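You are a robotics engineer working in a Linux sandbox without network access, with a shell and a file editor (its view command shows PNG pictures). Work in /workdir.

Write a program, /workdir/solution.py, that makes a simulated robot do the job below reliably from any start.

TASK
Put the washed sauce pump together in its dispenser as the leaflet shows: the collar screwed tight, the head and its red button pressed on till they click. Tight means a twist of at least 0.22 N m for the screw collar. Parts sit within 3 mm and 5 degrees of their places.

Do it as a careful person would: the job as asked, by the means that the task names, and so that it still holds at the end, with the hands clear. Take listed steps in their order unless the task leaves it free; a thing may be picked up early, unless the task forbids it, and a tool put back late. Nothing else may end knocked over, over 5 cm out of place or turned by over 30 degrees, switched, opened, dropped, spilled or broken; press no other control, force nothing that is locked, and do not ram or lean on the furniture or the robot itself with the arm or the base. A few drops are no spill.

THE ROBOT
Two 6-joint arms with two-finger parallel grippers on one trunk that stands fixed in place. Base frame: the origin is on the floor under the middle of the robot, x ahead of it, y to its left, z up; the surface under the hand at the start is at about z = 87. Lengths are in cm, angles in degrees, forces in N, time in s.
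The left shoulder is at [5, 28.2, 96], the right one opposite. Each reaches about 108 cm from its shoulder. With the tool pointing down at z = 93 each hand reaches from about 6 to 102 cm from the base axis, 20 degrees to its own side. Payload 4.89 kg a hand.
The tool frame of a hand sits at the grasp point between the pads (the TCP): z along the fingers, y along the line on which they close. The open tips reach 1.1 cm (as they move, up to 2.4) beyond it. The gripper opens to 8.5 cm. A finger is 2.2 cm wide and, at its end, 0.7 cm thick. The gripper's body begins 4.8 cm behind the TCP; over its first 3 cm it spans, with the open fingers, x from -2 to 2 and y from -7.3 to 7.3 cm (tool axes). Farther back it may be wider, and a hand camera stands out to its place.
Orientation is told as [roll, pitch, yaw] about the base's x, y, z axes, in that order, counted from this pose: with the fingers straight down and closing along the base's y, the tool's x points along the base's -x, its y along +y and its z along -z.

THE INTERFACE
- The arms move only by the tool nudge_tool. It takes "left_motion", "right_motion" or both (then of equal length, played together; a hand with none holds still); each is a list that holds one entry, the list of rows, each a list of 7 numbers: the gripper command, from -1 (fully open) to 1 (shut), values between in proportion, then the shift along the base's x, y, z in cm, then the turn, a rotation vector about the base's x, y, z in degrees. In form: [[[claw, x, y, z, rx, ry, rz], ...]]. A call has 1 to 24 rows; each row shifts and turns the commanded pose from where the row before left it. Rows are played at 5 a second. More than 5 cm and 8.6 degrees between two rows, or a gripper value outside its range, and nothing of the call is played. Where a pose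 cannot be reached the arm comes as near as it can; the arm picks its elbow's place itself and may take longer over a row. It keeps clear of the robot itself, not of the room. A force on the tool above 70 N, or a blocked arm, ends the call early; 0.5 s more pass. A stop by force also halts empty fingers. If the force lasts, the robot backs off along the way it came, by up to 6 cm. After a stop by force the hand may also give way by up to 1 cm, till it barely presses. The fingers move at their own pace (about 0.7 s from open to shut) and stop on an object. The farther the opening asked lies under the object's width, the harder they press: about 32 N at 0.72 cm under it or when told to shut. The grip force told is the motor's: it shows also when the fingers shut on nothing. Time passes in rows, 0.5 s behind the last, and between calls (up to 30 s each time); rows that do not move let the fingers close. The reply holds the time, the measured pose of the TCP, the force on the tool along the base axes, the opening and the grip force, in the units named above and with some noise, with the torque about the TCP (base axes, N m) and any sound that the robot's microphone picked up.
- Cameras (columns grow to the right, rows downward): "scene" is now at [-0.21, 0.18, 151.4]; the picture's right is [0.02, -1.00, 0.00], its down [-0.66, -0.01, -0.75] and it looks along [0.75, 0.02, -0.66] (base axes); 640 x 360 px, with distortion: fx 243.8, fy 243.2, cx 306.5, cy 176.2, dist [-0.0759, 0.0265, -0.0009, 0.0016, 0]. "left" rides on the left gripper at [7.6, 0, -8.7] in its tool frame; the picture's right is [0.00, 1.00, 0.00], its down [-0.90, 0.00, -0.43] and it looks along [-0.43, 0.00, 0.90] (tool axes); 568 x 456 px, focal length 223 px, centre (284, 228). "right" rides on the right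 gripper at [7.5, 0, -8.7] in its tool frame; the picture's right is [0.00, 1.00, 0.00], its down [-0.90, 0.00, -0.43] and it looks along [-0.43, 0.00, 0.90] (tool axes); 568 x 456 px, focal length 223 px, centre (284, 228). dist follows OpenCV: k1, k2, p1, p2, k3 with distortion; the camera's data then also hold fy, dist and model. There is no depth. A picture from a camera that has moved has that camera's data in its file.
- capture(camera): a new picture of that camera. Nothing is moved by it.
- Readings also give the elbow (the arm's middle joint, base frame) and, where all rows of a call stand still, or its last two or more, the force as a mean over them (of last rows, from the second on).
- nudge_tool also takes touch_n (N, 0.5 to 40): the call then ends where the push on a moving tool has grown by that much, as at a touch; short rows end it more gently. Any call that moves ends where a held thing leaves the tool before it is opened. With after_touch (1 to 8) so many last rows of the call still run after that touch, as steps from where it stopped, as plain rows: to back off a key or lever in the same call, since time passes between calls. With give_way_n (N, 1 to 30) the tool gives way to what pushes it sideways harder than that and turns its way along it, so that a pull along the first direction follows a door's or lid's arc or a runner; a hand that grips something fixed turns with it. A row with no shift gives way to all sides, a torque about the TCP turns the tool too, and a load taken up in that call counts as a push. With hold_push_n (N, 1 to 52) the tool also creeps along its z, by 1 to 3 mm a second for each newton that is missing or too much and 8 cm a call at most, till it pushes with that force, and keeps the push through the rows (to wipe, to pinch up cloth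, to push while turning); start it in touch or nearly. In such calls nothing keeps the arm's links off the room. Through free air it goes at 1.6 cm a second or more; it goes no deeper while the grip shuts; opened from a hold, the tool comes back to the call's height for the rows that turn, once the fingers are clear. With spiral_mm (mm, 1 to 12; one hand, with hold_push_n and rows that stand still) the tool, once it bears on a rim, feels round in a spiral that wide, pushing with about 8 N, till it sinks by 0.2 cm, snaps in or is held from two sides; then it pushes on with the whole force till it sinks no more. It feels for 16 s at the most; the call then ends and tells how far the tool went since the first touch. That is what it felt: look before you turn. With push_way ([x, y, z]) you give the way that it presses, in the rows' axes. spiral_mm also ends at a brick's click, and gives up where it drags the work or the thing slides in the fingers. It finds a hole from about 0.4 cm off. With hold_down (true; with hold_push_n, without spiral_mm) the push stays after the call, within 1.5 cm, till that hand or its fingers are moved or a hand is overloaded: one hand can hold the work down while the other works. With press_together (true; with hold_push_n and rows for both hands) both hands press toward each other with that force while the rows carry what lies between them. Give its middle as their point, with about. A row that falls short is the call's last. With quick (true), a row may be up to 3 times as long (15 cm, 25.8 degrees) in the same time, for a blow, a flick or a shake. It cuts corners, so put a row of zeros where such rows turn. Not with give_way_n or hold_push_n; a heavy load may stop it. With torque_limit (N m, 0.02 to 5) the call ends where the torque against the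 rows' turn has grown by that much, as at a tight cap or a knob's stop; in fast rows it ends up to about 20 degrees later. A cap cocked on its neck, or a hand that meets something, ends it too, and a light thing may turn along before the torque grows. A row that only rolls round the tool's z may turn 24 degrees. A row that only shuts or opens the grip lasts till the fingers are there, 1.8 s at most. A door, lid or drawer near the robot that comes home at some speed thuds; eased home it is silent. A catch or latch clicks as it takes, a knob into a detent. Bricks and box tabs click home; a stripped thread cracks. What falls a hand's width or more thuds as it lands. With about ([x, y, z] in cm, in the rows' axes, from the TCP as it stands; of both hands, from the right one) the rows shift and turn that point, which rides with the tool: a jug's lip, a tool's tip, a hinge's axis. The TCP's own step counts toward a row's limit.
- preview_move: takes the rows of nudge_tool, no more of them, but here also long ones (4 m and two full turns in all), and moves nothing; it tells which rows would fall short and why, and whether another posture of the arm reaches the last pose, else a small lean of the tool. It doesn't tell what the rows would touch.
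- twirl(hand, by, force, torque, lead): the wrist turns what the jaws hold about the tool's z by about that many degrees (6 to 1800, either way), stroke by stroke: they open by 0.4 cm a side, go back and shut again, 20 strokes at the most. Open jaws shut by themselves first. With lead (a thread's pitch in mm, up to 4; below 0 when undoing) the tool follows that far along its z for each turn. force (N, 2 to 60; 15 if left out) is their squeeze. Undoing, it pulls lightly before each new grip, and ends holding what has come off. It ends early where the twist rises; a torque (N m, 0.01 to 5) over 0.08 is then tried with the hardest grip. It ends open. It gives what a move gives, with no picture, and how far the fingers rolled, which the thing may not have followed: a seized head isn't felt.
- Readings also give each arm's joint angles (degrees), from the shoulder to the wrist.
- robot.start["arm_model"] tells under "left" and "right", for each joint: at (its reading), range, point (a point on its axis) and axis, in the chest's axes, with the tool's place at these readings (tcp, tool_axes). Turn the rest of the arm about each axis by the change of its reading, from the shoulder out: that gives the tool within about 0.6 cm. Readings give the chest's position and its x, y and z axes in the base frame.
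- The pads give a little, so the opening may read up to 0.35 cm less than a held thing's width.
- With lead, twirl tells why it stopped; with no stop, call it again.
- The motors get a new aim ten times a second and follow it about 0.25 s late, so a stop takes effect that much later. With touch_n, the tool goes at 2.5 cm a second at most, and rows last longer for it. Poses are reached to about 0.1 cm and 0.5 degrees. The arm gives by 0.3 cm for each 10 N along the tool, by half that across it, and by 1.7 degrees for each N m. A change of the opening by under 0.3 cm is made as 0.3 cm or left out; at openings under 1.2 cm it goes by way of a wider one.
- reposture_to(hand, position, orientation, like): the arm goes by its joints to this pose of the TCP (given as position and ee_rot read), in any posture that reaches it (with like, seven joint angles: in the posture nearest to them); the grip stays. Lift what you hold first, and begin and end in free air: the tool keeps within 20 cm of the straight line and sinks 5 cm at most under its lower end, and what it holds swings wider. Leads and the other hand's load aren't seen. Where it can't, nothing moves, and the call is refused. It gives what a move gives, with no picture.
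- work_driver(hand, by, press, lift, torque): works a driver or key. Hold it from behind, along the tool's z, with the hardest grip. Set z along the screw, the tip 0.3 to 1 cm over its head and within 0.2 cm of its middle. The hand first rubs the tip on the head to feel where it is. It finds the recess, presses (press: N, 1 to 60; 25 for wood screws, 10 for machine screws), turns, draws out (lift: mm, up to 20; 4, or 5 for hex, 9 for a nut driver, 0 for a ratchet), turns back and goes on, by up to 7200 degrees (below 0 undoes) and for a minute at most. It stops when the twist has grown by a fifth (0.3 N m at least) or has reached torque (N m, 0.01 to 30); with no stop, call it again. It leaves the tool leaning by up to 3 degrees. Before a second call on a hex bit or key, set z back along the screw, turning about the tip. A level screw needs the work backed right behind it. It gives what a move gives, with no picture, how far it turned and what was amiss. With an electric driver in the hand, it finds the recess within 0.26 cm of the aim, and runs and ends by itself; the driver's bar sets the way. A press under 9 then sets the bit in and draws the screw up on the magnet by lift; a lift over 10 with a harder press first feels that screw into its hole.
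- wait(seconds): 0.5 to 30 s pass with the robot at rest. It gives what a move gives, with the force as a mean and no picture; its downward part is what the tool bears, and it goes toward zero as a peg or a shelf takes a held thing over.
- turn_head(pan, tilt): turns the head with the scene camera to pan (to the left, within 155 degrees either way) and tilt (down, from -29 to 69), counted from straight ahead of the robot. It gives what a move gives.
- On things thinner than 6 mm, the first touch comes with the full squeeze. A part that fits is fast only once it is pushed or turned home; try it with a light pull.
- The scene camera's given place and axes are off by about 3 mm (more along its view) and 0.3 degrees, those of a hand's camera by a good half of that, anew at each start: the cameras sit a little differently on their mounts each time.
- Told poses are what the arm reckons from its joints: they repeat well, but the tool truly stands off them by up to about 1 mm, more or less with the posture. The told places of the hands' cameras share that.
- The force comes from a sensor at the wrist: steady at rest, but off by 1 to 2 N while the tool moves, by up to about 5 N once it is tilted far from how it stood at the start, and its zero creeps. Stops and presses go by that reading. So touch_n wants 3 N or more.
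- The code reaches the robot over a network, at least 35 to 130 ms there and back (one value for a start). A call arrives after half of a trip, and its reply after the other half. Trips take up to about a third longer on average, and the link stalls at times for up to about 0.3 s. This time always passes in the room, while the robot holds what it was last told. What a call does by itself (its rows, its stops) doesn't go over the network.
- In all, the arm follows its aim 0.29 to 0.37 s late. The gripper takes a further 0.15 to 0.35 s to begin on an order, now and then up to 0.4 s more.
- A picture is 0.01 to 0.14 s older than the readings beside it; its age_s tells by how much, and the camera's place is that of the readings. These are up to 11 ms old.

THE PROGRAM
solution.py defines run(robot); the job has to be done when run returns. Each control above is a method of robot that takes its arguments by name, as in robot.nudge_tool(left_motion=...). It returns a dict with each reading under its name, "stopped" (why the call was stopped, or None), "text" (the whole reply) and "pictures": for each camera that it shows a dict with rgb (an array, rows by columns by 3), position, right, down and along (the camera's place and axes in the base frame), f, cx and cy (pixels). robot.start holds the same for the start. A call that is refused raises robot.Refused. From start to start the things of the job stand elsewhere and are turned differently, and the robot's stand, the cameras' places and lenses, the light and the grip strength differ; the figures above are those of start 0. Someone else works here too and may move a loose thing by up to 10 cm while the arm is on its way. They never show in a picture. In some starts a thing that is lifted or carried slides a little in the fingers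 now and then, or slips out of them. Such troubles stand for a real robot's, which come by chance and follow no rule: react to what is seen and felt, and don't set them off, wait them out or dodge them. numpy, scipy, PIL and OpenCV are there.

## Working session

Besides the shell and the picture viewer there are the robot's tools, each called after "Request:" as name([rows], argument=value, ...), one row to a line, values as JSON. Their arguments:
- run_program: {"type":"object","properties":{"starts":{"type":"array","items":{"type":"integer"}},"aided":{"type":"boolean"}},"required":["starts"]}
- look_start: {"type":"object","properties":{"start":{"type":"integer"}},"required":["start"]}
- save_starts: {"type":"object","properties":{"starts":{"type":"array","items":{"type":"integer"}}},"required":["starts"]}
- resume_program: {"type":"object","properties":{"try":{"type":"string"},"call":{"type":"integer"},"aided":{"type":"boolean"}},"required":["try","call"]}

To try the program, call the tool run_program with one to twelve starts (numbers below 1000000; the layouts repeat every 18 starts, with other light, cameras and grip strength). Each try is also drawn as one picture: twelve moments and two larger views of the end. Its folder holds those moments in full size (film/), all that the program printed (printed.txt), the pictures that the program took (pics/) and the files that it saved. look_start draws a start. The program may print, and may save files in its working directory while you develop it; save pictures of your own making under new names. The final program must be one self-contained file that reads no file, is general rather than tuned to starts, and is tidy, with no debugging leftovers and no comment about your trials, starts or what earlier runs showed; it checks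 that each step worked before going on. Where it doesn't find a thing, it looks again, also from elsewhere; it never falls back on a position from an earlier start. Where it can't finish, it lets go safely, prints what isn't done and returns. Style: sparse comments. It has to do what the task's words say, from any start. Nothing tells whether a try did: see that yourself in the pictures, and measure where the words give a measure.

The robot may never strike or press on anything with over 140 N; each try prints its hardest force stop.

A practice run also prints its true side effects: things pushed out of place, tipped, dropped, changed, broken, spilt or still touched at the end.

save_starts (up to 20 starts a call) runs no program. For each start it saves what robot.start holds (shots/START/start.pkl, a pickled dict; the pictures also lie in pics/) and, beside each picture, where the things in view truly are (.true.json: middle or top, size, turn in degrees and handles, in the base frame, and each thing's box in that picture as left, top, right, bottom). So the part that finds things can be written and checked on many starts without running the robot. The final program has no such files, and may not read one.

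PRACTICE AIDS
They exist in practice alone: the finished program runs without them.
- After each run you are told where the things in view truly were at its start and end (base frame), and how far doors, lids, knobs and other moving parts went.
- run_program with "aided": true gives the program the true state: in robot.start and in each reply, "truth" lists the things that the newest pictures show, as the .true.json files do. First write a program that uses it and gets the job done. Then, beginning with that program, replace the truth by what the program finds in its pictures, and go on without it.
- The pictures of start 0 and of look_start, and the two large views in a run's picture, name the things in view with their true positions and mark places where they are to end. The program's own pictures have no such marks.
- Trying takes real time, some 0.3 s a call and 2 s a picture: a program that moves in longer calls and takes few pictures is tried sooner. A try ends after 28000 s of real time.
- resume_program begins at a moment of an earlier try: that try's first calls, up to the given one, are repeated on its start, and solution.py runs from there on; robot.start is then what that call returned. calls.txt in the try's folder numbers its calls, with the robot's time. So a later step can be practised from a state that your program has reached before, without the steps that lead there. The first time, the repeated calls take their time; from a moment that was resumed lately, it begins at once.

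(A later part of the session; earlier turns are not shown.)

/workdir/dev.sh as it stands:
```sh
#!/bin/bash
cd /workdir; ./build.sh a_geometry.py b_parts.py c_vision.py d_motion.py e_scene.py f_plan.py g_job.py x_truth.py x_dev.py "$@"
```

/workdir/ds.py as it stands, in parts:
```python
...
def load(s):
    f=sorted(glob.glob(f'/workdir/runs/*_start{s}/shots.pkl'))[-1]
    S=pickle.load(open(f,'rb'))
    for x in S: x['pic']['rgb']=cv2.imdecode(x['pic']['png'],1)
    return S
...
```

View /workdir/runs/037_start257/film.png

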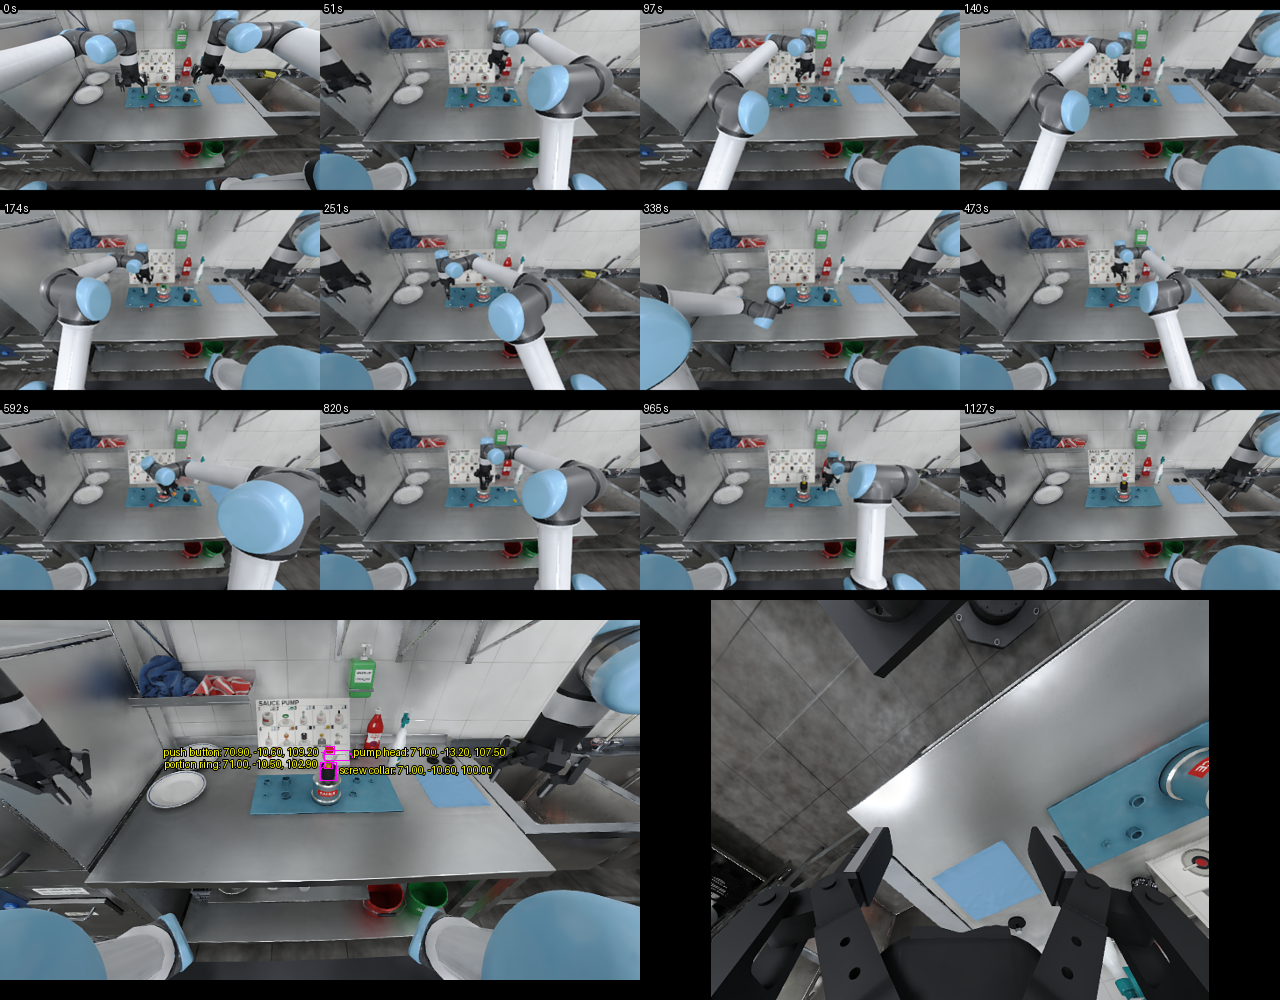

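```bash
cd /workdir; ./dev.sh; cat src/x_dev.py | head -170; cat t34.py
```

```text
import sys, traceback
np.set_printoptions(precision=2, suppress=True, linewidth=220)
LOG = open('log.txt', 'w')
BRIEF = []


def log(*a):
    print(*a, file=LOG, flush=True)


def brief(*a):
    log(*a)
    print(*a)


def rel(name):
    if name not in TRUTH or 'dispenser' not in TRUTH:
        return ''
    t = TRUTH[name]
    return f"true {np.subtract(t['centre'], [*TRUTH['dispenser']['centre'][:2], 0])} tilt {t['tilt']} yaw {t['yaw']}"


class Spy:
    def __init__(self, robot):
        self.robot, self.start, self.shots, self.calls, self.Refused = robot, robot.start, [], 0, robot.Refused
        self.seen = []
        note_truth(robot.start)

    def __getattr__(self, name):
        def call(**kw):
            r = getattr(self.robot, name)(**kw)
            self.calls += 1
            note_truth(r)
            self.seen = [NAMES.get(t['name'], t['name']) for t in r.get('truth', [])]
            if name == 'nudge_tool':
                side = 'left' if 'left_motion' in kw else 'right'
                stack = [f.name for f in traceback.extract_stack()[:-1] if f.name not in ('run', 'insist', 'play', 'follow', 'slide', 'travel', 'wrapped', '<module>')]
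                extra = [l[:160] for l in r['text'].split('\n') if any(w in l for w in ('heard', 'leant', 'reach', 'blocked', 'spiral', 'since the first'))]
                stop = r['stopped'] and ('TOUCH' if 'as much as was asked' in r['stopped'] else r['stopped'][:130])
                log(f"      {self.calls} t{r['time_s']:.0f} {'>'.join(stack[-2:])} {side[0]} {np.array(r[side + '_position'])} {np.array(r[side + '_ee_rot']).round()} w {r[side + '_gripper_width']} "
                    f"F {np.array(r[side + '_contact_force'])} Tz {r[side + '_torque'][2]}", stop or '', extra or '')
            return r
        return call


def after(cls, name):
    def deco(f):
        old = getattr(cls, name)
        def wrapped(self, *a, **k):
            r = old(self, *a, **k)
            f(r, self, *a, **k)
            return r
        setattr(cls, name, wrapped)
    return deco


def err(name, part):
    return f"err {part.middle - TRUTH[name]['centre']} tilt {part.pose.tilt:.1f}/{TRUTH[name]['tilt']}" if name in TRUTH and part else ''


@after(Scene, 'search')
def _(r, sc, name, views, around, reach=0):
    p = sc.loose.get(name)
    log('  search', name, around, r, p and p.middle, p and round(match(p, views, sc.screens(p)), 2), err(name, p))


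@after(Scene, 'track')
def _(r, sc, name, views):
    p = sc.loose.get(name)
    log('  track', name, r, p and p.middle, p and round(match(p, views, sc.screens(p)), 2), err(name, p))


@after(Scene, 'label_bearing')
def _(r, sc, views):
    log('  label', r, 'board', bearing(sc.board.pose.x))


@after(Scene, 'track_dispenser')
def _(r, sc, views):
    log('  dispenser', sc.dispenser.pose.p, sc.dispenser.pose.p[:2] - TRUTH['dispenser']['centre'][:2] if 'dispenser' in TRUTH else '')


@after(Job, 'plan')
def _(p, job, name, first=None):
    if not p:
        return log('  plan', name, None)
    tool = job.scene.loose[name].pose @ p.hold
    log(f'  plan {name} {p.hand.side} cost {p.cost:.2f} final {p.final} lean {180 - tool.tilt:.0f}/{180 - (p.goal @ p.hold).tilt:.0f} open {p.opening:.2f} hold {p.hold.p}')


@after(Job, 'sits')
def _(r, job, name, *a, **k):
    p = job.scene.fitted.get(name) or job.scene.loose.get(name)
    log('  sits', name, r, p and f'{p.pose.p - job.seat(name).p} tilt {p.pose.tilt:.1f} yaw {bearing(p.pose.x):.1f}', '|', rel(name))


class DevJob(Job):
    def look(self, hand):
        r = self.robot.capture(camera=hand.side)
        pic = dict(r['pictures'][hand.side])
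        view = View(pic, hand)
        pic['png'] = cv2.imencode('.png', pic.pop('rgb'))[1]
        self.robot.shots.append(dict(tag=getattr(self, 'now', ''), call=self.robot.calls, side=hand.side, pic=pic, p=hand.pose.p, R=hand.pose.R, width=hand.width,
                                     why=[f.name for f in traceback.extract_stack()[:-1] if f.name not in ('wrapped', 'circle')][-1], seen=self.robot.seen,
                                     truth=dict(TRUTH), mount=(hand.mount.p, hand.mount.R), load=hand.load and (hand.load.pose.p, hand.load.pose.R),
                                     dispenser=self.scene.dispenser.pose.p, fitted={n: (t.pose.p, t.pose.R) for n, t in self.scene.fitted.items()}))
        return view

    def see_load(self, hand, name):
        before = Thing(hand.load.shape, hand.pose @ hand.load.pose)
        view = super().see_load(hand, name)
        part = Thing(hand.load.shape, hand.pose @ hand.load.pose)
        log(f'  load {name} m {match(before, [view]):.2f}>{match(part, [view]):.2f} before {err(name, before)} after {err(name, part)} w {hand.width}',
            f'disp {match(self.scene.dispenser, [view], [*self.scene.fitted.values(), part]):.2f}')
        if name in TRUTH and (norm(before.middle - TRUTH[name]['centre']) > 0.3 or (name != 'ball' and 4 < abs(before.pose.tilt - TRUTH[name]['tilt']) < 170)):
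            log(f'SLID {name} call {self.robot.calls} before {err(name, before)} after {err(name, part)}')
        return view

    def put_on(self, hand, name):
        goal = super().put_on(hand, name)
        log(f'  STOP {name} {hand.carried.pose.p[2] - goal.p[2]:.2f}')
        return goal

    def insist(self, step, name):
        self.now = name
        log(f'== {step.__name__} {name} call {self.robot.calls}')
        self.save()
        return super().insist(step, name)

    def recover(self, name):
        log('  RECOVER', name, sys.exc_info()[1] or '', self.robot.calls)
        print(f'  (call {self.robot.calls})')
        self.save()
        super().recover(name)

    def save(self):
        sc = self.scene
        pp = lambda t: (np.array(t.p), np.array(t.R))
        pickle.dump(dict(mount=[pp(h.mount) for h in self.hands], fix=[pp(t.pose) for t in (sc.board, sc.dispenser, sc.sheet)],
                         loose={n: pp(t.pose) for n, t in sc.loose.items()}, fitted={n: pp(t.pose) for n, t in sc.fitted.items()}),
                    open(f'state{self.robot.calls:03d}.pkl', 'wb'))


_trouble_init = Trouble.__init__


def trouble_init(self, *a):
    log('  TROUBLE', *a)
    _trouble_init(self, *a)


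Trouble.__init__ = trouble_init


def run(robot):
    spy = Spy(robot)
    try:
        DevJob(spy).run()
    finally:
        pickle.dump(spy.shots, open('dev.pkl', 'wb'))
import sys,glob,re
for d in sorted(sum([glob.glob(f'runs/{a}_*') for a in sys.argv[1:]],[])):
    step=None; tz=[]; snaps=[]; F=0
    for l in open(d+'/log.txt'):
        if l.startswith('=='): step=' '.join(l.split()[1:3])
        m=re.search(r'Tz (\S+)',l)
        if m and step=='screw collar': tz.append(float(m[1]))
        if 'heard' in l: snaps.append(step.replace(' ','_')+':'+re.search(r"heard: ([a-z, ]*)",l)[1].replace(' ',''))
    print(d[5:],max(tz or [0]),' '.join(snaps))
```

Request:
run_program(starts=[257,258], aided=false)

```text
start 257: the program ran to its end; ended at 1149 s after 462 calls; force stops 0; side effects: none; picture: runs/038_start257/film.png
truly, at the start (base frame, cm): neck gasket middle [71.5, 5.5, 88.7], turned -90.0 degrees; pump barrel middle [77.7, 2.9, 92.7], turned -99.0 degrees; valve ball middle [63.3, 14.5, 88.6], turned -42.0 degrees; return spring middle [59.7, 5.8, 88.0], turned -90.0 degrees; pump plunger middle [80.0, -24.5, 92.5], turned -90.0 degrees; guide bush middle [89.8, -7.6, 87.9], turned -78.0 degrees; portion ring middle [66.4, -34.9, 88.4], turned -177.0 degrees; screw collar middle [68.4, -28.6, 90.1], turned 82.0 degrees; pump head middle [80.0, -33.7, 89.7], turned -90.0 degrees; push button middle [62.6, -0.9, 88.5], turned -119.0 degrees; sauce dispenser middle [71.0, -10.5, 93.4], turned -90.0 degrees; sauce pump parts board middle [74.0, -10.5, 88.6], turned -90.0 degrees
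truly, at the end (base frame, cm): pump barrel middle [71.0, -10.5, 95.9], turned -106.0 degrees; valve ball middle [71.0, -10.4, 92.2], turned -53.0 degrees; return spring middle [71.0, -10.4, 95.5], turned 40.0 degrees; guide bush middle [71.0, -10.5, 100.9], turned -113.0 degrees; portion ring middle [71.0, -10.5, 102.9], turned -159.0 degrees; screw collar middle [71.0, -10.5, 100.0], turned 91.0 degrees; pump head middle [71.1, -13.1, 107.5], turned -88.0 degrees; push button middle [71.0, -10.4, 109.0], turned -80.0 degrees
truly, parts that move: detergent pump head slides from 0 (shut) to 18 (open) mm: -0 at the start, -0 to -0 on the way, -0 at the end; sanitiser spray trigger turns from 0 (shut) to 20 (open) degrees: -0 at the start, -0 to -0 on the way, -0 at the end
bush: it slipped out of the fingers
  (call 208)
button: it slipped out of the fingers
  (call 402)
Done.

start 258: the program ran to its end; ended at 959 s after 400 calls; force stops 0; side effects: none; picture: runs/038_start258/film.png
truly, at the start (base frame, cm): neck gasket middle [66.5, 20.5, 88.7], turned -90.0 degrees; pump barrel middle [75.0, 20.5, 92.7], turned -90.0 degrees; valve ball middle [81.9, 23.6, 87.8], turned -90.0 degrees; return spring middle [69.2, 29.2, 90.0], turned 93.0 degrees; pump plunger middle [75.0, -9.5, 92.5], turned -90.0 degrees; guide bush middle [82.1, -10.6, 88.3], turned 98.0 degrees; portion ring middle [57.7, -25.2, 88.1], turned 108.0 degrees; screw collar middle [77.0, 9.3, 90.1], turned -97.0 degrees; pump head middle [57.9, -14.0, 89.3], turned 165.0 degrees; push button middle [60.5, 14.5, 88.5], turned -90.0 degrees; sauce dispenser middle [66.0, 4.5, 93.4], turned -90.0 degrees; sauce pump parts board middle [69.0, 4.5, 88.6],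 turned -90.0 degrees
truly, at the end (base frame, cm): portion ring middle [65.8, 4.5, 102.9], turned -150.0 degrees; screw collar middle [65.9, 4.5, 100.0], turned -108.0 degrees; pump head middle [65.8, 1.8, 107.5], turned -91.0 degrees; push button middle [65.8, 4.5, 109.0], turned -72.0 degrees
truly, parts that move: sanitiser spray trigger turns from 0 (shut) to 20 (open) degrees: -0 at the start, -0 to -0 on the way, -0 at the end; detergent pump head slides from 0 (shut) to 18 (open) mm: -0 at the start, -0 to -0 on the way, -0 at the end
Done.
```

```bash
cd /workdir; cat > solution.py <<'EOF'
def run(robot):
    print(robot.start['text'])
EOF
grep -n -A40 "== fit button" runs/038_start258/log.txt | grep -v 'circle>go\|go>park' | cut -c1-220; grep -n -A25 "== press button" runs/038_start258/log.txt | cut -c1-220; grep "dispenser\|sits" runs/038_start258/log.txt | cut -c1-200
```

```text
340:== fit button call 346
341-  plan button left cost 0.03 final True lean 0/0 open 5.00 hold [0.   0.   2.67]
346-  dispenser [65.76  4.57 87.79] 
350-  track button True [60.33 14.53 88.48] 0.74 
351-  plan button left cost 0.06 final True lean 0/0 open 5.00 hold [0.   0.   2.67]
352-      360 t877 close_in>go l [60.33 14.52 98.52] [ -0.   0. -32.] w 5.04 F [ 0.  -0.2 -0.6] Tz 0.02  
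353-      361 t879 close_in>go l [60.32 14.53 94.98] [ -0.   0. -32.] w 5.04 F [-0.6 -0.9 -0.8] Tz 0.02  
354-      363 t883 fit>pick_up l [60.33 14.51 90.54] [  0.   0. -32.] w 5.04 F [-0.3 -0.5 -0.9] Tz 0.01  
355-      364 t885 pick_up>grip l [60.33 14.51 90.54] [  0.   0. -32.] w 3.0 F [ 0.  -0.4 -0.5] Tz 0.02  
356-      365 t887 fit>pick_up l [60.28 14.52 94.54] [  0.   0. -32.] w 3.0 F [ 0.2 -0.4 -1.8] Tz 0.01  
357-      366 t892 line_up>go l [ 65.82   4.48 114.27] [  0.   0. -15.] w 3.0 F [-0.1 -0.7 -1.2] Tz 0.01  
358-      367 t894 line_up>go l [ 65.82   4.49 114.27] [  0.   0. -15.] w 3.0 F [-0.2 -0.6 -1.3] Tz 0.01  
359-  load button m 0.47>0.50 before  after  w 3.0 disp 0.47
360-      369 t896 put_on>put_on l [ 65.69   4.59 112.42] [ -0.  -0. -15.] w 3.0 F [-0.3  0.4 -0.5] Tz 0.05  
361-      370 t896 put_on>put_on l [ 65.71   4.62 112.31] [  0.  -0. -15.] w 3.0 F [ 0.1 -0.2 -0.8] Tz 0.04  
362-      371 t901 put_on>put_on l [ 65.72   4.59 111.23] [  0.  -0. -15.] w 3.0 F [ 0.2 -0.8  0.6] Tz 0.02 TOUCH 
363-  STOP button 0.12
364-      372 t902 fit>press_held l [ 65.71   4.59 111.2 ] [  0.  -0. -15.] w 3.0 F [ 0.2 -0.7  3.4] Tz 0.01  
365-      373 t903 fit>press_held l [ 65.71   4.62 111.18] [  0.  -0. -15.] w 3.0 F [ 0.  -0.7  7.4] Tz 0.01  
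366-      374 t904 fit>press_held l [ 65.73   4.6  111.1 ] [  0.  -0. -15.] w 3.0 F [-0.4 -0.6  8.9] Tz 0.02  ['heard: snap']
367-      375 t906 fit>press_held l [ 65.71   4.61 111.1 ] [  0.  -0. -15.] w 3.0 F [ 0.5 -0.7  3.5] Tz 0.01  
368-      376 t908 let_go>grip l [ 65.72   4.61 111.11] [  0.  -0. -15.] w 3.88 F [ 0.4 -1.  -0.7] Tz 0.02  
369-      377 t910 fit>let_go l [ 65.71   4.56 115.34] [  0.  -0. -15.] w 3.88 F [ 0.2 -0.3 -1.6] Tz 0.0  
373-  dispenser [65.74  4.57 87.79] 
374-  sits button True [-0.06 -0.03 -0.03] tilt 0.9 yaw -3.1 | 
375-== press button call 383
376-== check head call 383
380-  dispenser [65.75  4.58 87.79] 
375:== press button call 383
376-== check head call 383
377-      384 t925 circle>go l [ 65.73   4.58 114.57] [   0.    0. -136.] w 8.51 F [-0.1 -0.3 -0.4] Tz 0.02  
378-      386 t930 circle>go l [ 65.7    4.57 114.56] [ -0.  -0. -21.] w 8.51 F [ 0.3 -0.5 -0.6] Tz -0.02  
379-      388 t935 circle>go l [ 65.74   4.56 114.58] [ 0. -0. 94.] w 8.51 F [-0.2  0.  -1.1] Tz 0.01  
380-  dispenser [65.75  4.58 87.79] 
381-  sits head True [-0.05 -0.05 -0.07] tilt 1.3 yaw -91.0 | 
382-      390 t941 find_label>go l [ 60.19  16.33 114.54] [  0.   0. -65.] w 8.51 F [ 0.2 -0.7 -1.7] Tz 0.04  
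383-      391 t944 find_label>go l [ 60.14  16.31 102.8 ] [  0.   0. -65.] w 8.51 F [ 0.  -0.5 -0.9] Tz 0.04  
384-      393 t946 find_label>go l [ 53.7    9.42 102.79] [  0.  -0. -22.] w 8.51 F [ 0.1 -0.6 -1.2] Tz 0.02  
385-      395 t949 find_label>go l [ 53.72  -0.31 102.76] [ 0.  0. 22.] w 8.51 F [ 0.7 -0.4 -0.3] Tz 0.02  
386-      397 t952 find_label>go l [ 60.3   -7.27 102.73] [-0.  0. 65.] w 8.51 F [ 0.4 -0.2 -1.9] Tz 0.03  
387-  label -179.8413653993383 board 0.15863460066169963
388-== withdraw hands call 398
389-      399 t958 withdraw>park l [ 38.05  48.03 120.05] [-0.  0. 35.] w 8.51 F [ 0.3 -0.1 -1. ] Tz 0.0  
390-      400 t959 withdraw>park l [ 38.07  48.02 120.05] [-0.  0. 35.] w 8.51 F [ 0.4 -0.5 -0.9] Tz -0.01  
  dispenser [65.95  4.51 87.8 ] 
  dispenser [65.86  4.54 87.79] 
  dispenser [65.87  4.53 87.79] 
  sits gasket True [-0.03  0.04 -0.03] tilt 0.8 yaw 1.7 | 
  dispenser [65.86  4.53 87.79] 
  sits barrel True [-0.24  0.07  0.04] tilt 0.8 yaw -4.3 | 
  sits ball True None | 
  sits spring True None | 
  dispenser [65.93  4.48 87.79] 
  dispenser [65.93  4.49 87.79] 
  sits plunger True [-0.16 -0.06  0.05] tilt 0.2 yaw 5.2 | 
  dispenser [65.93  4.48 87.79] 
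  sits bush True [-0.07 -0.02 -0.05] tilt 2.8 yaw -0.3 | 
  dispenser [65.86  4.55 87.79] 
  dispenser [65.85  4.54 87.79] 
  sits collar True [ 0.01 -0.01  0.04] tilt 0.5 yaw 1.2 | 
  dispenser [65.73  4.57 87.79] 
  sits collar True [ 0.01 -0.02 -0.91] tilt 0.4 yaw 1.4 | 
  dispenser [65.83  4.51 87.79] 
  dispenser [65.84  4.51 87.79] 
  sits ring True [-0.06 -0.01  0.04] tilt 1.1 yaw 2.0 | 
  dispenser [65.83  4.51 87.79] 
  sits head True [-0.12  0.03 -0.07] tilt 1.4 yaw -91.1 | 
  dispenser [65.76  4.57 87.79] 
  dispenser [65.74  4.57 87.79] 
  sits button True [-0.06 -0.03 -0.03] tilt 0.9 yaw -3.1 | 
  dispenser [65.75  4.58 87.79] 
  sits head True [-0.05 -0.05 -0.07] tilt 1.3 yaw -91.0 | 
```

Request:
resume_program(try="037_start257", call=405)

```text
start 257: the program ran to its end; ended at 1054 s after 0 calls; force stops 0; side effects: pump button is still touched; picture: runs/039_start257/film.png
truly, at the start (base frame, cm): neck gasket middle [71.5, 5.5, 88.7], turned -90.0 degrees; pump barrel middle [77.7, 2.9, 92.7], turned -99.0 degrees; valve ball middle [63.3, 14.5, 88.6], turned -42.0 degrees; return spring middle [59.7, 5.8, 88.0], turned -90.0 degrees; pump plunger middle [80.0, -24.5, 92.5], turned -90.0 degrees; guide bush middle [89.8, -7.6, 87.9], turned -78.0 degrees; portion ring middle [66.4, -34.9, 88.4], turned -177.0 degrees; screw collar middle [68.4, -28.6, 90.1], turned 82.0 degrees; pump head middle [80.0, -33.7, 89.7], turned -90.0 degrees; push button middle [62.6, -0.9, 88.5], turned -119.0 degrees; sauce dispenser middle [71.0, -10.5, 93.4], turned -90.0 degrees; sauce pump parts board middle [74.0, -10.5, 88.6], turned -90.0 degrees
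truly, at the end (base frame, cm): neck gasket middle [71.0, -10.5, 99.0], turned -77.0 degrees; pump barrel middle [71.0, -10.5, 95.9], turned -116.0 degrees; valve ball middle [71.0, -10.6, 92.2], turned 97.0 degrees; return spring middle [71.0, -10.6, 95.5], turned 106.0 degrees; guide bush middle [71.0, -10.6, 100.9], turned 81.0 degrees; portion ring middle [71.0, -10.5, 102.9], turned -152.0 degrees; screw collar middle [71.0, -10.6, 100.0], turned 89.0 degrees; pump head middle [71.0, -13.2, 107.5], turned -89.0 degrees; push button middle [71.0, -10.6, 109.1], turned -110.0 degrees; sauce dispenser middle [71.0, -10.6, 93.4], turned -90.0 degrees; sauce pump parts board middle [74.0, -10.5, 88.6], turned -90.0 degrees; sauce pump leaflet middle [102.3, -2.5, 100.3], turned -88.0 degrees; sanitiser spray trigger middle [91.8, -43.7, 109.5], turned to -0.0 degrees (shut 0.0, open 20.0); steel scourer middle [100.0, -27.5, 89.1]
truly, parts that move: detergent pump head slides from 0 (shut) to 18 (open) mm: -0 at the start, -0 to -0 on the way, -0 at the end; sanitiser spray trigger turns from 0 (shut) to 20 (open) degrees: -0 at the start, -0 to -0 on the way, -0 at the end
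time_s: 1054.2
left_position: [37.89, 48.01, 120.03]
left_ee_rot: [0.2, -0.1, 34.7]
left_contact_force: [-0.6, 0.3, 0.3]
left_torque: [-0.06, -0.08, 0.03]
left_gripper_width: 2.97
left_gripper_force: 0.0
left_joint angles: [-34.9, -25.6, 0.0, 101.0, 75.5, 90.2, -0.2]
left_elbow: [-8.7, 30.89, 134.29]
right_position: [71.1, -10.52, 111.43]
right_ee_rot: [0.2, 0.2, 14.9]
right_contact_force: [0.2, -0.4, 7.6]
right_torque: [0.09, -0.02, 0.0]
right_gripper_width: 2.97
right_gripper_force: 37.0
right_joint angles: [15.0, 31.3, 0.0, 53.8, 85.0, 89.8, 0.2]
right_elbow: [27.08, -35.6, 132.3]
right joints allow a turn about the tool's z of: [170.0, -170.0]
chest position: [-0.01, -0.0, 96.0]
chest axes: [[1.0, 0.0, 0.0002], [0.0, 1.0, 0.0], [-0.0002, 0.0, 1.0]]
head pan, tilt: [-2.0, 41.5]
```

Request:
resume_program(try="037_start257", call=417)

```text
start 257: the program ran to its end; ended at 1084 s after 0 calls; force stops 0; side effects: pump button is still touched; picture: runs/040_start257/film.png
truly, at the start (base frame, cm): neck gasket middle [71.5, 5.5, 88.7], turned -90.0 degrees; pump barrel middle [77.7, 2.9, 92.7], turned -99.0 degrees; valve ball middle [63.3, 14.5, 88.6], turned -42.0 degrees; return spring middle [59.7, 5.8, 88.0], turned -90.0 degrees; pump plunger middle [80.0, -24.5, 92.5], turned -90.0 degrees; guide bush middle [89.8, -7.6, 87.9], turned -78.0 degrees; portion ring middle [66.4, -34.9, 88.4], turned -177.0 degrees; screw collar middle [68.4, -28.6, 90.1], turned 82.0 degrees; pump head middle [80.0, -33.7, 89.7], turned -90.0 degrees; push button middle [62.6, -0.9, 88.5], turned -119.0 degrees; sauce dispenser middle [71.0, -10.5, 93.4], turned -90.0 degrees; sauce pump parts board middle [74.0, -10.5, 88.6], turned -90.0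 degrees
truly, at the end (base frame, cm): portion ring middle [71.0, -10.5, 102.9], turned -152.0 degrees; screw collar middle [71.0, -10.6, 100.0], turned 89.0 degrees; pump head middle [71.0, -13.2, 107.4], turned -89.0 degrees; push button middle [70.9, -10.6, 109.1], turned -110.0 degrees; sauce dispenser middle [71.0, -10.6, 93.4], turned -90.0 degrees; sauce pump parts board middle [74.0, -10.5, 88.6], turned -90.0 degrees; sauce pump leaflet middle [102.3, -2.5, 100.3], turned -88.0 degrees; sanitiser spray trigger middle [91.8, -43.7, 109.5], turned to -0.0 degrees (shut 0.0, open 20.0); steel scourer middle [100.0, -27.5, 89.1]
truly, parts that move: sanitiser spray trigger turns from 0 (shut) to 20 (open) degrees: -0 at the start, -0 to -0 on the way, -0 at the end; detergent pump head slides from 0 (shut) to 18 (open) mm: -0 at the start, -0 to -0 on the way, -0 at the end
time_s: 1083.8
left_position: [37.82, 48.02, 120.05]
left_ee_rot: [0.2, -0.1, 34.7]
left_contact_force: [-0.9, 0.2, 0.1]
left_mean force: [-0.77, 0.09, 0.05]
left_torque: [-0.04, -0.13, 0.03]
left_gripper_width: 2.97
left_gripper_force: 0.0
left_joint angles: [-34.9, -25.6, 0.0, 101.0, 75.5, 90.2, -0.2]
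left_elbow: [-8.71, 30.91, 134.3]
right_position: [70.92, -10.55, 112.07]
right_ee_rot: [0.2, -1.0, 8.9]
right_contact_force: [-0.7, -0.1, 33.2]
right_mean force: [-0.41, -0.32, 27.44]
right_torque: [0.02, -0.02, -0.03]
right_gripper_width: 0.0
right_gripper_force: 27.1
right_joint angles: [15.1, 30.3, 0.0, 54.8, 86.0, 89.9, 6.2]
right_elbow: [26.51, -35.69, 132.69]
right joints allow a turn about the tool's z of: [160.0, -180.0]
chest position: [-0.07, 0.03, 96.01]
chest axes: [[1.0, 0.0, 0.0008], [0.0, 1.0, -0.0001], [-0.0008, 0.0001, 1.0]]
head pan, tilt: [-2.0, 41.5]
```

Request:
resume_program(try="037_start257", call=416)

```text
start 257: the program ran to its end; ended at 1082 s after 0 calls; force stops 0; side effects: pump button is still touched; picture: runs/041_start257/film.png
truly, at the start (base frame, cm): neck gasket middle [71.5, 5.5, 88.7], turned -90.0 degrees; pump barrel middle [77.7, 2.9, 92.7], turned -99.0 degrees; valve ball middle [63.3, 14.5, 88.6], turned -42.0 degrees; return spring middle [59.7, 5.8, 88.0], turned -90.0 degrees; pump plunger middle [80.0, -24.5, 92.5], turned -90.0 degrees; guide bush middle [89.8, -7.6, 87.9], turned -78.0 degrees; portion ring middle [66.4, -34.9, 88.4], turned -177.0 degrees; screw collar middle [68.4, -28.6, 90.1], turned 82.0 degrees; pump head middle [80.0, -33.7, 89.7], turned -90.0 degrees; push button middle [62.6, -0.9, 88.5], turned -119.0 degrees; sauce dispenser middle [71.0, -10.5, 93.4], turned -90.0 degrees; sauce pump parts board middle [74.0, -10.5, 88.6], turned -90.0 degrees
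truly, at the end (base frame, cm): portion ring middle [71.0, -10.5, 102.9], turned -152.0 degrees; screw collar middle [71.0, -10.6, 100.0], turned 89.0 degrees; pump head middle [71.0, -13.2, 107.5], turned -89.0 degrees; push button middle [70.9, -10.6, 109.2], turned -110.0 degrees; sauce dispenser middle [71.0, -10.6, 93.4], turned -90.0 degrees; sauce pump parts board middle [74.0, -10.5, 88.6], turned -90.0 degrees; sauce pump leaflet middle [102.3, -2.5, 100.3], turned -88.0 degrees; sanitiser spray trigger middle [91.8, -43.7, 109.5], turned to -0.0 degrees (shut 0.0, open 20.0); steel scourer middle [100.0, -27.5, 89.1]
truly, parts that move: sanitiser spray trigger turns from 0 (shut) to 20 (open) degrees: -0 at the start, -0 to -0 on the way, -0 at the end; detergent pump head slides from 0 (shut) to 18 (open) mm: -0 at the start, -0 to -0 on the way, -0 at the end
time_s: 1081.5
left_position: [37.9, 48.01, 120.03]
left_ee_rot: [0.2, -0.1, 34.7]
left_contact_force: [-0.7, 0.0, 0.2]
left_torque: [-0.01, -0.1, 0.03]
left_gripper_width: 2.97
left_gripper_force: 0.0
left_joint angles: [-34.9, -25.6, 0.0, 101.0, 75.5, 90.2, -0.2]
left_elbow: [-8.7, 30.89, 134.29]
right_position: [70.95, -10.55, 112.14]
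right_ee_rot: [0.1, -0.1, 8.9]
right_contact_force: [0.0, -0.4, 3.2]
right_torque: [0.05, 0.07, -0.02]
right_gripper_width: 0.0
right_gripper_force: 27.1
right_joint angles: [15.1, 31.0, 0.0, 53.3, 84.4, 89.9, 6.2]
right_elbow: [26.88, -35.6, 132.4]
right joints allow a turn about the tool's z of: [160.0, -180.0]
chest position: [-0.01, -0.0, 96.0]
chest axes: [[1.0, 0.0, 0.0001], [0.0, 1.0, 0.0], [-0.0001, 0.0, 1.0]]
head pan, tilt: [-2.0, 41.5]
```

Request:
resume_program(try="037_start257", call=404)

```text
start 257: the program ran to its end; ended at 1053 s after 0 calls; force stops 0; side effects: pump button is still touched; picture: runs/042_start257/film.png
truly, at the start (base frame, cm): neck gasket middle [71.5, 5.5, 88.7], turned -90.0 degrees; pump barrel middle [77.7, 2.9, 92.7], turned -99.0 degrees; valve ball middle [63.3, 14.5, 88.6], turned -42.0 degrees; return spring middle [59.7, 5.8, 88.0], turned -90.0 degrees; pump plunger middle [80.0, -24.5, 92.5], turned -90.0 degrees; guide bush middle [89.8, -7.6, 87.9], turned -78.0 degrees; portion ring middle [66.4, -34.9, 88.4], turned -177.0 degrees; screw collar middle [68.4, -28.6, 90.1], turned 82.0 degrees; pump head middle [80.0, -33.7, 89.7], turned -90.0 degrees; push button middle [62.6, -0.9, 88.5], turned -119.0 degrees; sauce dispenser middle [71.0, -10.5, 93.4], turned -90.0 degrees; sauce pump parts board middle [74.0, -10.5, 88.6], turned -90.0 degrees
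truly, at the end (base frame, cm): neck gasket middle [71.0, -10.5, 99.0], turned -77.0 degrees; pump barrel middle [71.0, -10.5, 95.9], turned -116.0 degrees; valve ball middle [71.0, -10.6, 92.2], turned 97.0 degrees; return spring middle [71.0, -10.6, 95.5], turned 106.0 degrees; guide bush middle [71.0, -10.6, 100.9], turned 81.0 degrees; portion ring middle [71.0, -10.5, 102.9], turned -152.0 degrees; screw collar middle [71.0, -10.6, 100.0], turned 89.0 degrees; pump head middle [71.0, -13.3, 107.5], turned -89.0 degrees; push button middle [70.9, -10.6, 109.1], turned -110.0 degrees; sauce dispenser middle [71.0, -10.6, 93.4], turned -90.0 degrees; sauce pump parts board middle [74.0, -10.5, 88.6], turned -90.0 degrees; sauce pump leaflet middle [102.3, -2.5, 100.3], turned -88.0 degrees; sanitiser spray trigger middle [91.8, -43.7, 109.5], turned to -0.0 degrees (shut 0.0, open 20.0); steel scourer middle [100.0, -27.5, 89.1]
truly, parts that move: detergent pump head slides from 0 (shut) to 18 (open) mm: -0 at the start, -0 to -0 on the way, -0 at the end; sanitiser spray trigger turns from 0 (shut) to 20 (open) degrees: -0 at the start, -0 to -0 on the way, -0 at the end
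time_s: 1053.1
left_position: [37.9, 48.01, 120.03]
left_ee_rot: [0.2, -0.1, 34.7]
left_contact_force: [-0.5, 0.4, 0.2]
left_torque: [-0.07, -0.06, 0.03]
left_gripper_width: 2.97
left_gripper_force: 0.0
left_joint angles: [-34.9, -25.6, 0.0, 101.0, 75.5, 90.2, -0.2]
left_elbow: [-8.7, 30.89, 134.29]
right_position: [71.08, -10.54, 111.45]
right_ee_rot: [0.2, 0.2, 14.9]
right_contact_force: [0.5, -0.2, 3.8]
right_torque: [0.1, -0.01, -0.01]
right_gripper_width: 2.97
right_gripper_force: 37.0
right_joint angles: [15.0, 31.3, 0.0, 53.8, 84.8, 89.8, 0.2]
right_elbow: [27.08, -35.6, 132.3]
right joints allow a turn about the tool's z of: [170.0, -170.0]
chest position: [-0.01, -0.0, 96.0]
chest axes: [[1.0, 0.0, 0.0001], [0.0, 1.0, 0.0], [-0.0001, 0.0, 1.0]]
head pan, tilt: [-2.0, 41.5]
```

```bash
cd /workdir; ls runs/037_start257/pics | tail -40; cat src/x_truth.py; cat > solution.py <<'EOF'
def run(robot):
    r = robot.capture(camera='right')
    for t in r['truth']:
        if any(w in t['name'] for w in ('button', 'head', 'ring', 'collar', 'plunger', 'dispenser')):
            print(t)
EOF
```

```text
434_right.json
434_right.png
436_right.json
436_right.png
439_right.json
439_right.png
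441_right.json
441_right.png
443_right.json
443_right.png
445_right.json
445_right.png
451_right.json
451_right.png
460_right.json
460_right.png
462_right.json
462_right.png
465_right.json
465_right.png
471_right.json
471_right.png
473_right.json
473_right.png
475_right.json
475_right.png
477_right.json
477_right.png
479_right.json
479_right.png
481_right.json
481_right.png
483_right.json
483_right.png
485_right.json
485_right.png
487_right.json
487_right.png
489_right.json
489_right.png


import pickle
NAMES = {'neck gasket': 'gasket', 'pump barrel': 'barrel', 'valve ball': 'ball', 'return spring': 'spring', 'pump plunger': 'plunger',
         'guide bush': 'bush', 'screw collar': 'collar', 'portion ring': 'ring', 'pump head': 'head', 'push button': 'button',
         'sauce dispenser': 'dispenser'}
TRUTH = {}


def note_truth(reply):
    for t in reply.get('truth', []):
        TRUTH[NAMES.get(t['name'], t['name'])] = t


def true_thing(name, t=None):
    t = t or TRUTH[name]
    shape = DISPENSER if name == 'dispenser' else SHAPES[name]
    R = turn(Z, t['yaw']) @ turn(X, t['tilt'])
    return Thing(shape, Pose(np.array(t['centre']) - R @ shape.middle, R))
```

Request:
resume_program(try="037_start257", call=421, aided=true)

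```text
start 257: the program ran to its end; ended at 1095 s after 1 calls; force stops 0; side effects: none; picture: runs/043_start257/film.png
truly, at the start (base frame, cm): neck gasket middle [71.5, 5.5, 88.7], turned -90.0 degrees; pump barrel middle [77.7, 2.9, 92.7], turned -99.0 degrees; valve ball middle [63.3, 14.5, 88.6], turned -42.0 degrees; return spring middle [59.7, 5.8, 88.0], turned -90.0 degrees; pump plunger middle [80.0, -24.5, 92.5], turned -90.0 degrees; guide bush middle [89.8, -7.6, 87.9], turned -78.0 degrees; portion ring middle [66.4, -34.9, 88.4], turned -177.0 degrees; screw collar middle [68.4, -28.6, 90.1], turned 82.0 degrees; pump head middle [80.0, -33.7, 89.7], turned -90.0 degrees; push button middle [62.6, -0.9, 88.5], turned -119.0 degrees; sauce dispenser middle [71.0, -10.5, 93.4], turned -90.0 degrees; sauce pump parts board middle [74.0, -10.5, 88.6], turned -90.0 degrees
truly, at the end (base frame, cm): portion ring middle [71.0, -10.5, 102.9], turned -152.0 degrees; screw collar middle [71.0, -10.6, 100.0], turned 89.0 degrees; pump head middle [71.0, -13.2, 107.5], turned -89.0 degrees; push button middle [70.9, -10.6, 109.2], turned -110.0 degrees; sauce dispenser middle [71.0, -10.6, 93.4], turned -90.0 degrees; sauce pump parts board middle [74.0, -10.5, 88.6], turned -90.0 degrees; sauce pump leaflet middle [102.3, -2.5, 100.3], turned -88.0 degrees; sanitiser spray trigger middle [91.8, -43.7, 109.5], turned to -0.0 degrees (shut 0.0, open 20.0); steel scourer middle [100.0, -27.5, 89.1]
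truly, parts that move: sanitiser spray trigger turns from 0 (shut) to 20 (open) degrees: -0 at the start, -0 to -0 on the way, -0 at the end; detergent pump head slides from 0 (shut) to 18 (open) mm: -0 at the start, -0 to -0 on the way, -0 at the end
{'name': 'portion ring', 'centre': [71.0, -10.5, 102.9], 'size': [2.5, 2.5, 1.2], 'yaw': -152.0, 'tilt': 0, 'foot_top_z': [102.3, 103.5]}
{'name': 'screw collar', 'centre': [71.0, -10.6, 100.0], 'size': [5.5, 5.5, 4.5], 'yaw': 89.0, 'tilt': 0, 'foot_top_z': [97.7, 102.3]}
{'name': 'pump head', 'centre': [71.0, -13.2, 107.5], 'size': [8.7, 3.4, 3.1], 'yaw': -89.0, 'tilt': 0, 'foot_top_z': [105.9, 109.1]}
{'name': 'push button', 'centre': [70.9, -10.6, 109.2], 'size': [3.0, 3.0, 1.4], 'yaw': -110.0, 'tilt': 0, 'foot_top_z': [108.5, 109.8]}
{'name': 'sauce dispenser', 'centre': [71.0, -10.6, 93.4], 'size': [11.6, 11.6, 11.2], 'yaw': -90.0, 'tilt': 0, 'foot_top_z': [87.8, 99.0]}
{'name': 'detergent pump head', 'centre': [107.5, -27.5, 134.3], 'handles': [[109.5, -27.5, 135.2]], 'moves': 'slides', 'axis': [0.0, 0.0, -1.0], 'now': -0.0, 'shut_open': [0.0, 1.8]}
```

```bash
cd /workdir; python3 t34.py 029 030 031 035 036 038 | cut -c1-200
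```

```text
029_start200 0.4 fit_ball:thud fit_head:snap fit_button:snap
029_start201 0.36 fit_ball:thud fit_head:snap fit_button:snap
029_start202 0 fit_plunger:thud
029_start203 0.42 fit_head:snap fit_button:snap
029_start204 0.42 fit_ball:thud fit_head:snap fit_button:snap
029_start205 0.4 fit_ball:thud fit_head:snap fit_button:snap
029_start206 0.37 fit_head:snap fit_button:snap
029_start207 0 fit_ball:thud
029_start208 0.47 fit_ball:thud fit_head:snap fit_button:snap
029_start209 0.41 fit_ball:thud fit_head:snap fit_button:snap
029_start210 0.38 fit_ball:thud fit_head:snap fit_button:snap
029_start211 0.4 fit_ball:thud fit_head:snap fit_button:snap
030_start202 0.38 fit_ball:thud fit_spring:thud fit_collar:thud fit_head:snap fit_button:snap
030_start207 0.45 fit_ball:thud fit_head:snap fit_button:snap
030_start212 0.47 fit_ball:thud
030_start213 0.39 fit_gasket:thud fit_ball:thud fit_head:snap fit_button:snap
030_start214 0.38 fit_gasket:thud,thud fit_ball:thud fit_head:snap fit_button:snap
030_start215 0.35 fit_ball:thud fit_head:snap fit_button:snap
030_start216 0.39 fit_head:snap fit_button:snap
030_start217 0.41 fit_ball:thud fit_head:snap fit_button:snap
030_start218 0.33 fit_ball:thud fit_head:snap fit_button:snap
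030_start219 0.39 fit_ball:thud fit_head:snap fit_button:snap
030_start220 0.44 fit_head:thud fit_head:snap fit_button:snap
030_start221 0.4 fit_ball:thud fit_bush:thud fit_head:thud fit_head:snap fit_button:snap
031_start212 0.41 fit_ball:thud fit_head:snap fit_button:snap
031_start213 0.36 fit_ball:thud fit_head:snap fit_button:snap
031_start214 0.38 fit_head:snap fit_button:snap
031_start222 0.42 fit_head:snap fit_button:snap
031_start223 0.35 fit_ball:thud fit_head:snap fit_button:snap
031_start224 0.48 fit_head:snap fit_button:snap
031_start225 0.4 fit_ball:thud fit_head:snap fit_button:snap
031_start226 0.37 fit_ball:thud fit_head:snap fit_button:snap
031_start227 0.38 fit_ball:thud fit_head:snap fit_button:snap
031_start228 0.4 fit_ball:thud fit_head:snap fit_button:snap
031_start229 0.35 fit_ball:thud fit_head:snap fit_button:snap
031_start230 0.35 fit_ball:thud fit_head:snap fit_button:snap
035_start231 0.37 fit_ball:thud fit_head:snap fit_button:snap
035_start232 0.38 fit_ball:thud fit_head:snap fit_button:snap
035_start233 0.35 fit_head:snap fit_button:snap
035_start234 0 fit_spring:thud fit_spring:thud,thud
035_start235 0.42 fit_ball:thud fit_head:snap fit_button:snap
035_start236 0.49 fit_ball:thud fit_head:snap fit_button:snap
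035_start237 0.5 fit_ball:thud fit_head:snap fit_button:snap
035_start238 0.41 fit_ball:thud fit_head:snap fit_button:snap
035_start239 0.4 fit_ball:thud fit_bush:thud fit_ring:thud fit_head:snap fit_button:snap
035_start240 0.37 fit_head:snap fit_button:snap
035_start241 0.4 fit_ball:thud fit_head:snap fit_button:snap
035_start242 0.32 fit_ball:thud fit_head:snap fit_button:snap
036_start243 0.38 fit_ball:thud fit_head:snap fit_button:snap
036_start244 0.43 fit_ball:thud fit_head:snap fit_button:snap
036_start245 0.35 fit_head:snap fit_button:snap
036_start246 0.36 fit_head:snap fit_button:snap
036_start247 0.37 fit_ball:thud fit_head:snap fit_button:snap
036_start248 0.4 fit_head:snap fit_button:snap
036_start249 0.31 fit_head:snap fit_button:snap
036_start250 0.42 fit_ball:thud fit_head:snap fit_button:snap
036_start251 0.39 fit_ball:thud fit_head:snap fit_button:snap
036_start252 0.53 fit_ball:thud fit_head:snap fit_button:snap
036_start253 0.37 fit_ball:thud fit_head:snap fit_button:snap
036_start254 0.44 fit_ball:thud fit_head:snap fit_button:snap
038_start257 0.34 fit_bush:thud fit_head:snap fit_button:thud fit_button:snap
038_start258 0.4 fit_ball:thud fit_head:snap fit_button:snap
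```

```bash
cd /workdir; python3 - <<'EOF'
import cv2, json, numpy as np, glob
fs = sorted(glob.glob('runs/037_start257/pics/*.png'))[-19:]
print(fs)
tiles=[]
for f in fs:
    j=json.load(open(f[:-4]+'.json'))
    im=cv2.imread(f)
    c=j if 'position' in j else list(j.values())[0]
    p=np.array([71,-10.6,108.5])-np.array(c['position'])
    R=np.array([c['right'],c['down'],c['along']])
    l=R@p
    u=c['cx']+c['f']*l[0]/l[2]; v=c['cy']+c['f']*l[1]/l[2]
    if l[2]<0 or not(0<u<568 and 0<v<456): continue
    t=cv2.getRectSubPix(im,(110,110),(float(u),float(v)))
    t=cv2.resize(t,None,fx=3,fy=3,interpolation=cv2.INTER_CUBIC)
    cv2.putText(t,f.split('/')[-1],(5,20),0,0.6,(0,255,255),2)
    tiles.append(t)
while len(tiles)%4: tiles.append(0*tiles[0])
cv2.imwrite('v/b257.png',np.vstack([np.hstack(tiles[i:i+4]) for i in range(0,len(tiles),4)]))
EOF
```

```text
['runs/037_start257/pics/436_right.png', 'runs/037_start257/pics/439_right.png', 'runs/037_start257/pics/441_right.png', 'runs/037_start257/pics/443_right.png', 'runs/037_start257/pics/445_right.png', 'runs/037_start257/pics/451_right.png', 'runs/037_start257/pics/460_right.png', 'runs/037_start257/pics/462_right.png', 'runs/037_start257/pics/465_right.png', 'runs/037_start257/pics/471_right.png', 'runs/037_start257/pics/473_right.png', 'runs/037_start257/pics/475_right.png', 'runs/037_start257/pics/477_right.png', 'runs/037_start257/pics/479_right.png', 'runs/037_start257/pics/481_right.png', 'runs/037_start257/pics/483_right.png', 'runs/037_start257/pics/485_right.png', 'runs/037_start257/pics/487_right.png', 'runs/037_start257/pics/489_right.png']
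```

View /workdir/v/b257.png

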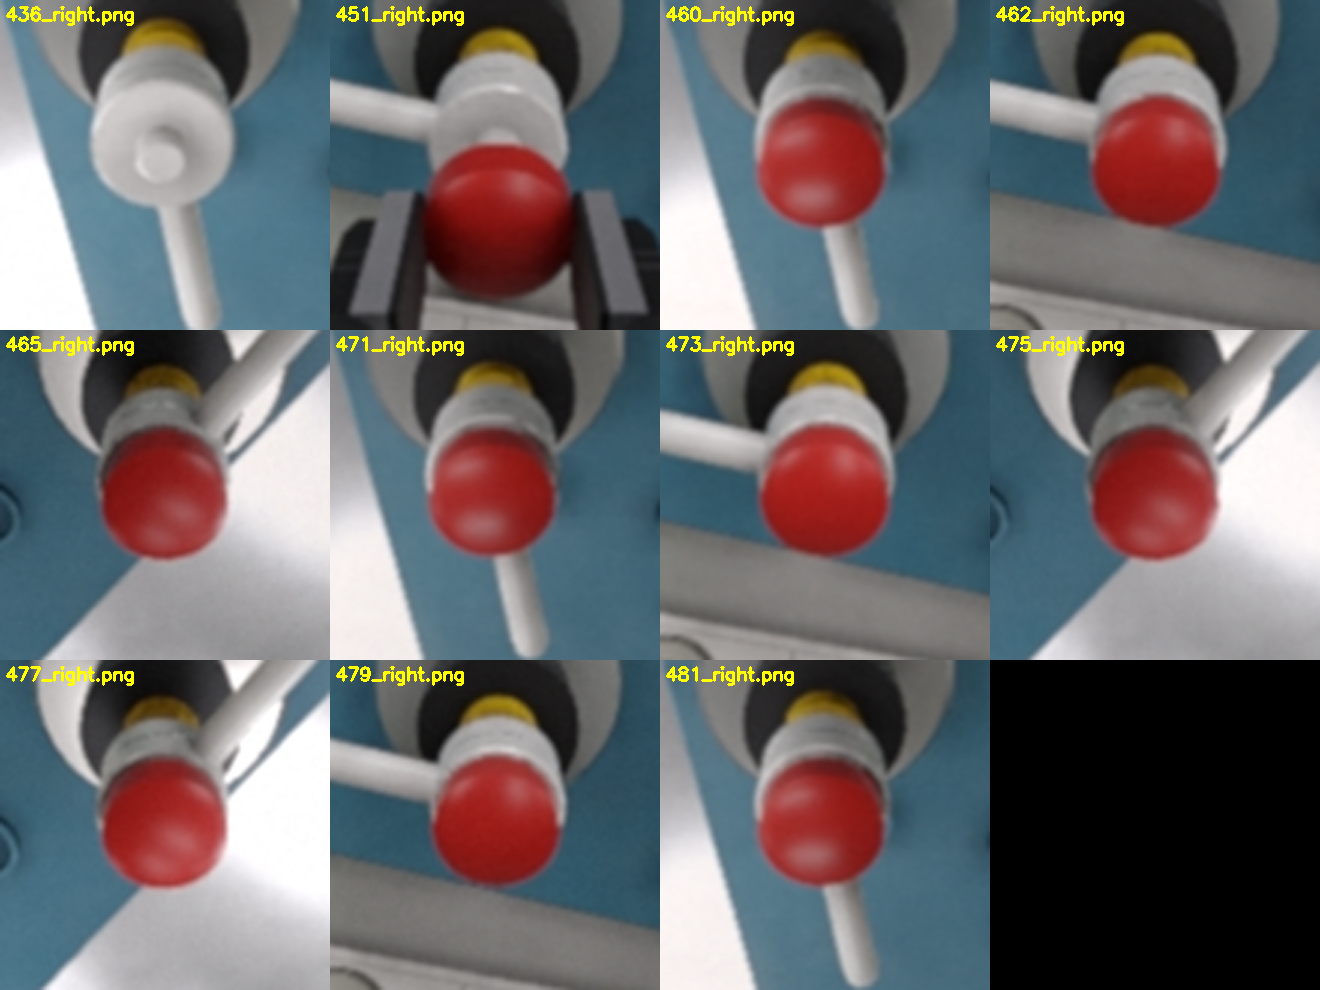

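```bash
cd /workdir; cat > solution.py <<'EOF'
def show(tag, r):
    print(tag, r['right_position'], r['right_ee_rot'], r['right_contact_force'], r['right_gripper_width'], r['stopped'], [l for l in r['text'].splitlines() if 'heard' in l])
def truth(robot):
    r = robot.capture(camera='right')
    print([(t['name'], t['centre'], t['tilt']) for t in r['truth'] if t['name'] in ('push button', 'pump head')])
def run(robot):
    show('start', robot.start)
    if robot.start['right_gripper_width'] > 2:
        for i in range(8):
            r = robot.nudge_tool(right_motion=[[[1, 0, 0, -0.1, 0, 0, 0]] * 2]); show(i, r)
            if 'heard' in r['text'] or r['right_contact_force'][2] > 36: break
        truth(robot)
    else:
        for f in (34, 34, 42, 50):
            r = robot.nudge_tool(right_motion=[[[1, 0, 0, 0, 0, 0, 0]] * 12], hold_push_n=f); show(f, r)
        truth(robot)
        r = robot.nudge_tool(right_motion=[[[1, 0, 0, 0.5, 0, 0, 0]] * 4]); show('up', r)
        truth(robot)
EOF
```

```text
(no output)
```

Request:
resume_program(try="037_start257", call=405, aided=true)

```text
start 257: the program ran to its end; ended at 1057 s after 3 calls; force stops 0; side effects: pump button is still touched; picture: runs/044_start257/film.png
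truly, at the start (base frame, cm): neck gasket middle [71.5, 5.5, 88.7], turned -90.0 degrees; pump barrel middle [77.7, 2.9, 92.7], turned -99.0 degrees; valve ball middle [63.3, 14.5, 88.6], turned -42.0 degrees; return spring middle [59.7, 5.8, 88.0], turned -90.0 degrees; pump plunger middle [80.0, -24.5, 92.5], turned -90.0 degrees; guide bush middle [89.8, -7.6, 87.9], turned -78.0 degrees; portion ring middle [66.4, -34.9, 88.4], turned -177.0 degrees; screw collar middle [68.4, -28.6, 90.1], turned 82.0 degrees; pump head middle [80.0, -33.7, 89.7], turned -90.0 degrees; push button middle [62.6, -0.9, 88.5], turned -119.0 degrees; sauce dispenser middle [71.0, -10.5, 93.4], turned -90.0 degrees; sauce pump parts board middle [74.0, -10.5, 88.6], turned -90.0 degrees
truly, at the end (base frame, cm): portion ring middle [71.0, -10.6, 102.9], turned -152.0 degrees; screw collar middle [71.0, -10.6, 100.0], turned 89.0 degrees; pump head middle [71.0, -13.3, 107.5], turned -89.0 degrees; push button middle [70.9, -10.6, 109.0], turned -110.0 degrees; sauce dispenser middle [71.0, -10.6, 93.4], turned -90.0 degrees; sauce pump parts board middle [74.0, -10.5, 88.6], turned -90.0 degrees; sauce pump leaflet middle [102.3, -2.5, 100.3], turned -88.0 degrees; sanitiser spray trigger middle [91.8, -43.7, 109.5], turned to -0.0 degrees (shut 0.0, open 20.0); steel scourer middle [100.0, -27.5, 89.1]
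truly, parts that move: sanitiser spray trigger turns from 0 (shut) to 20 (open) degrees: -0 at the start, -0 to -0 on the way, -0 at the end
start [71.1, -10.52, 111.43] [0.2, 0.2, 14.9] [0.2, -0.4, 7.6] 2.97 None []
0 [71.14, -10.58, 111.43] [0.3, 0.1, 14.9] [0.2, 0.2, 9.5] 2.97 None []
1 [71.08, -10.55, 111.34] [0.3, -0.1, 14.9] [0.5, 0.1, 12.1] 2.97 None ['heard: snap']
[('pump head', [71.0, -13.3, 107.5], 0), ('push button', [70.9, -10.6, 109.0], 0)]
```

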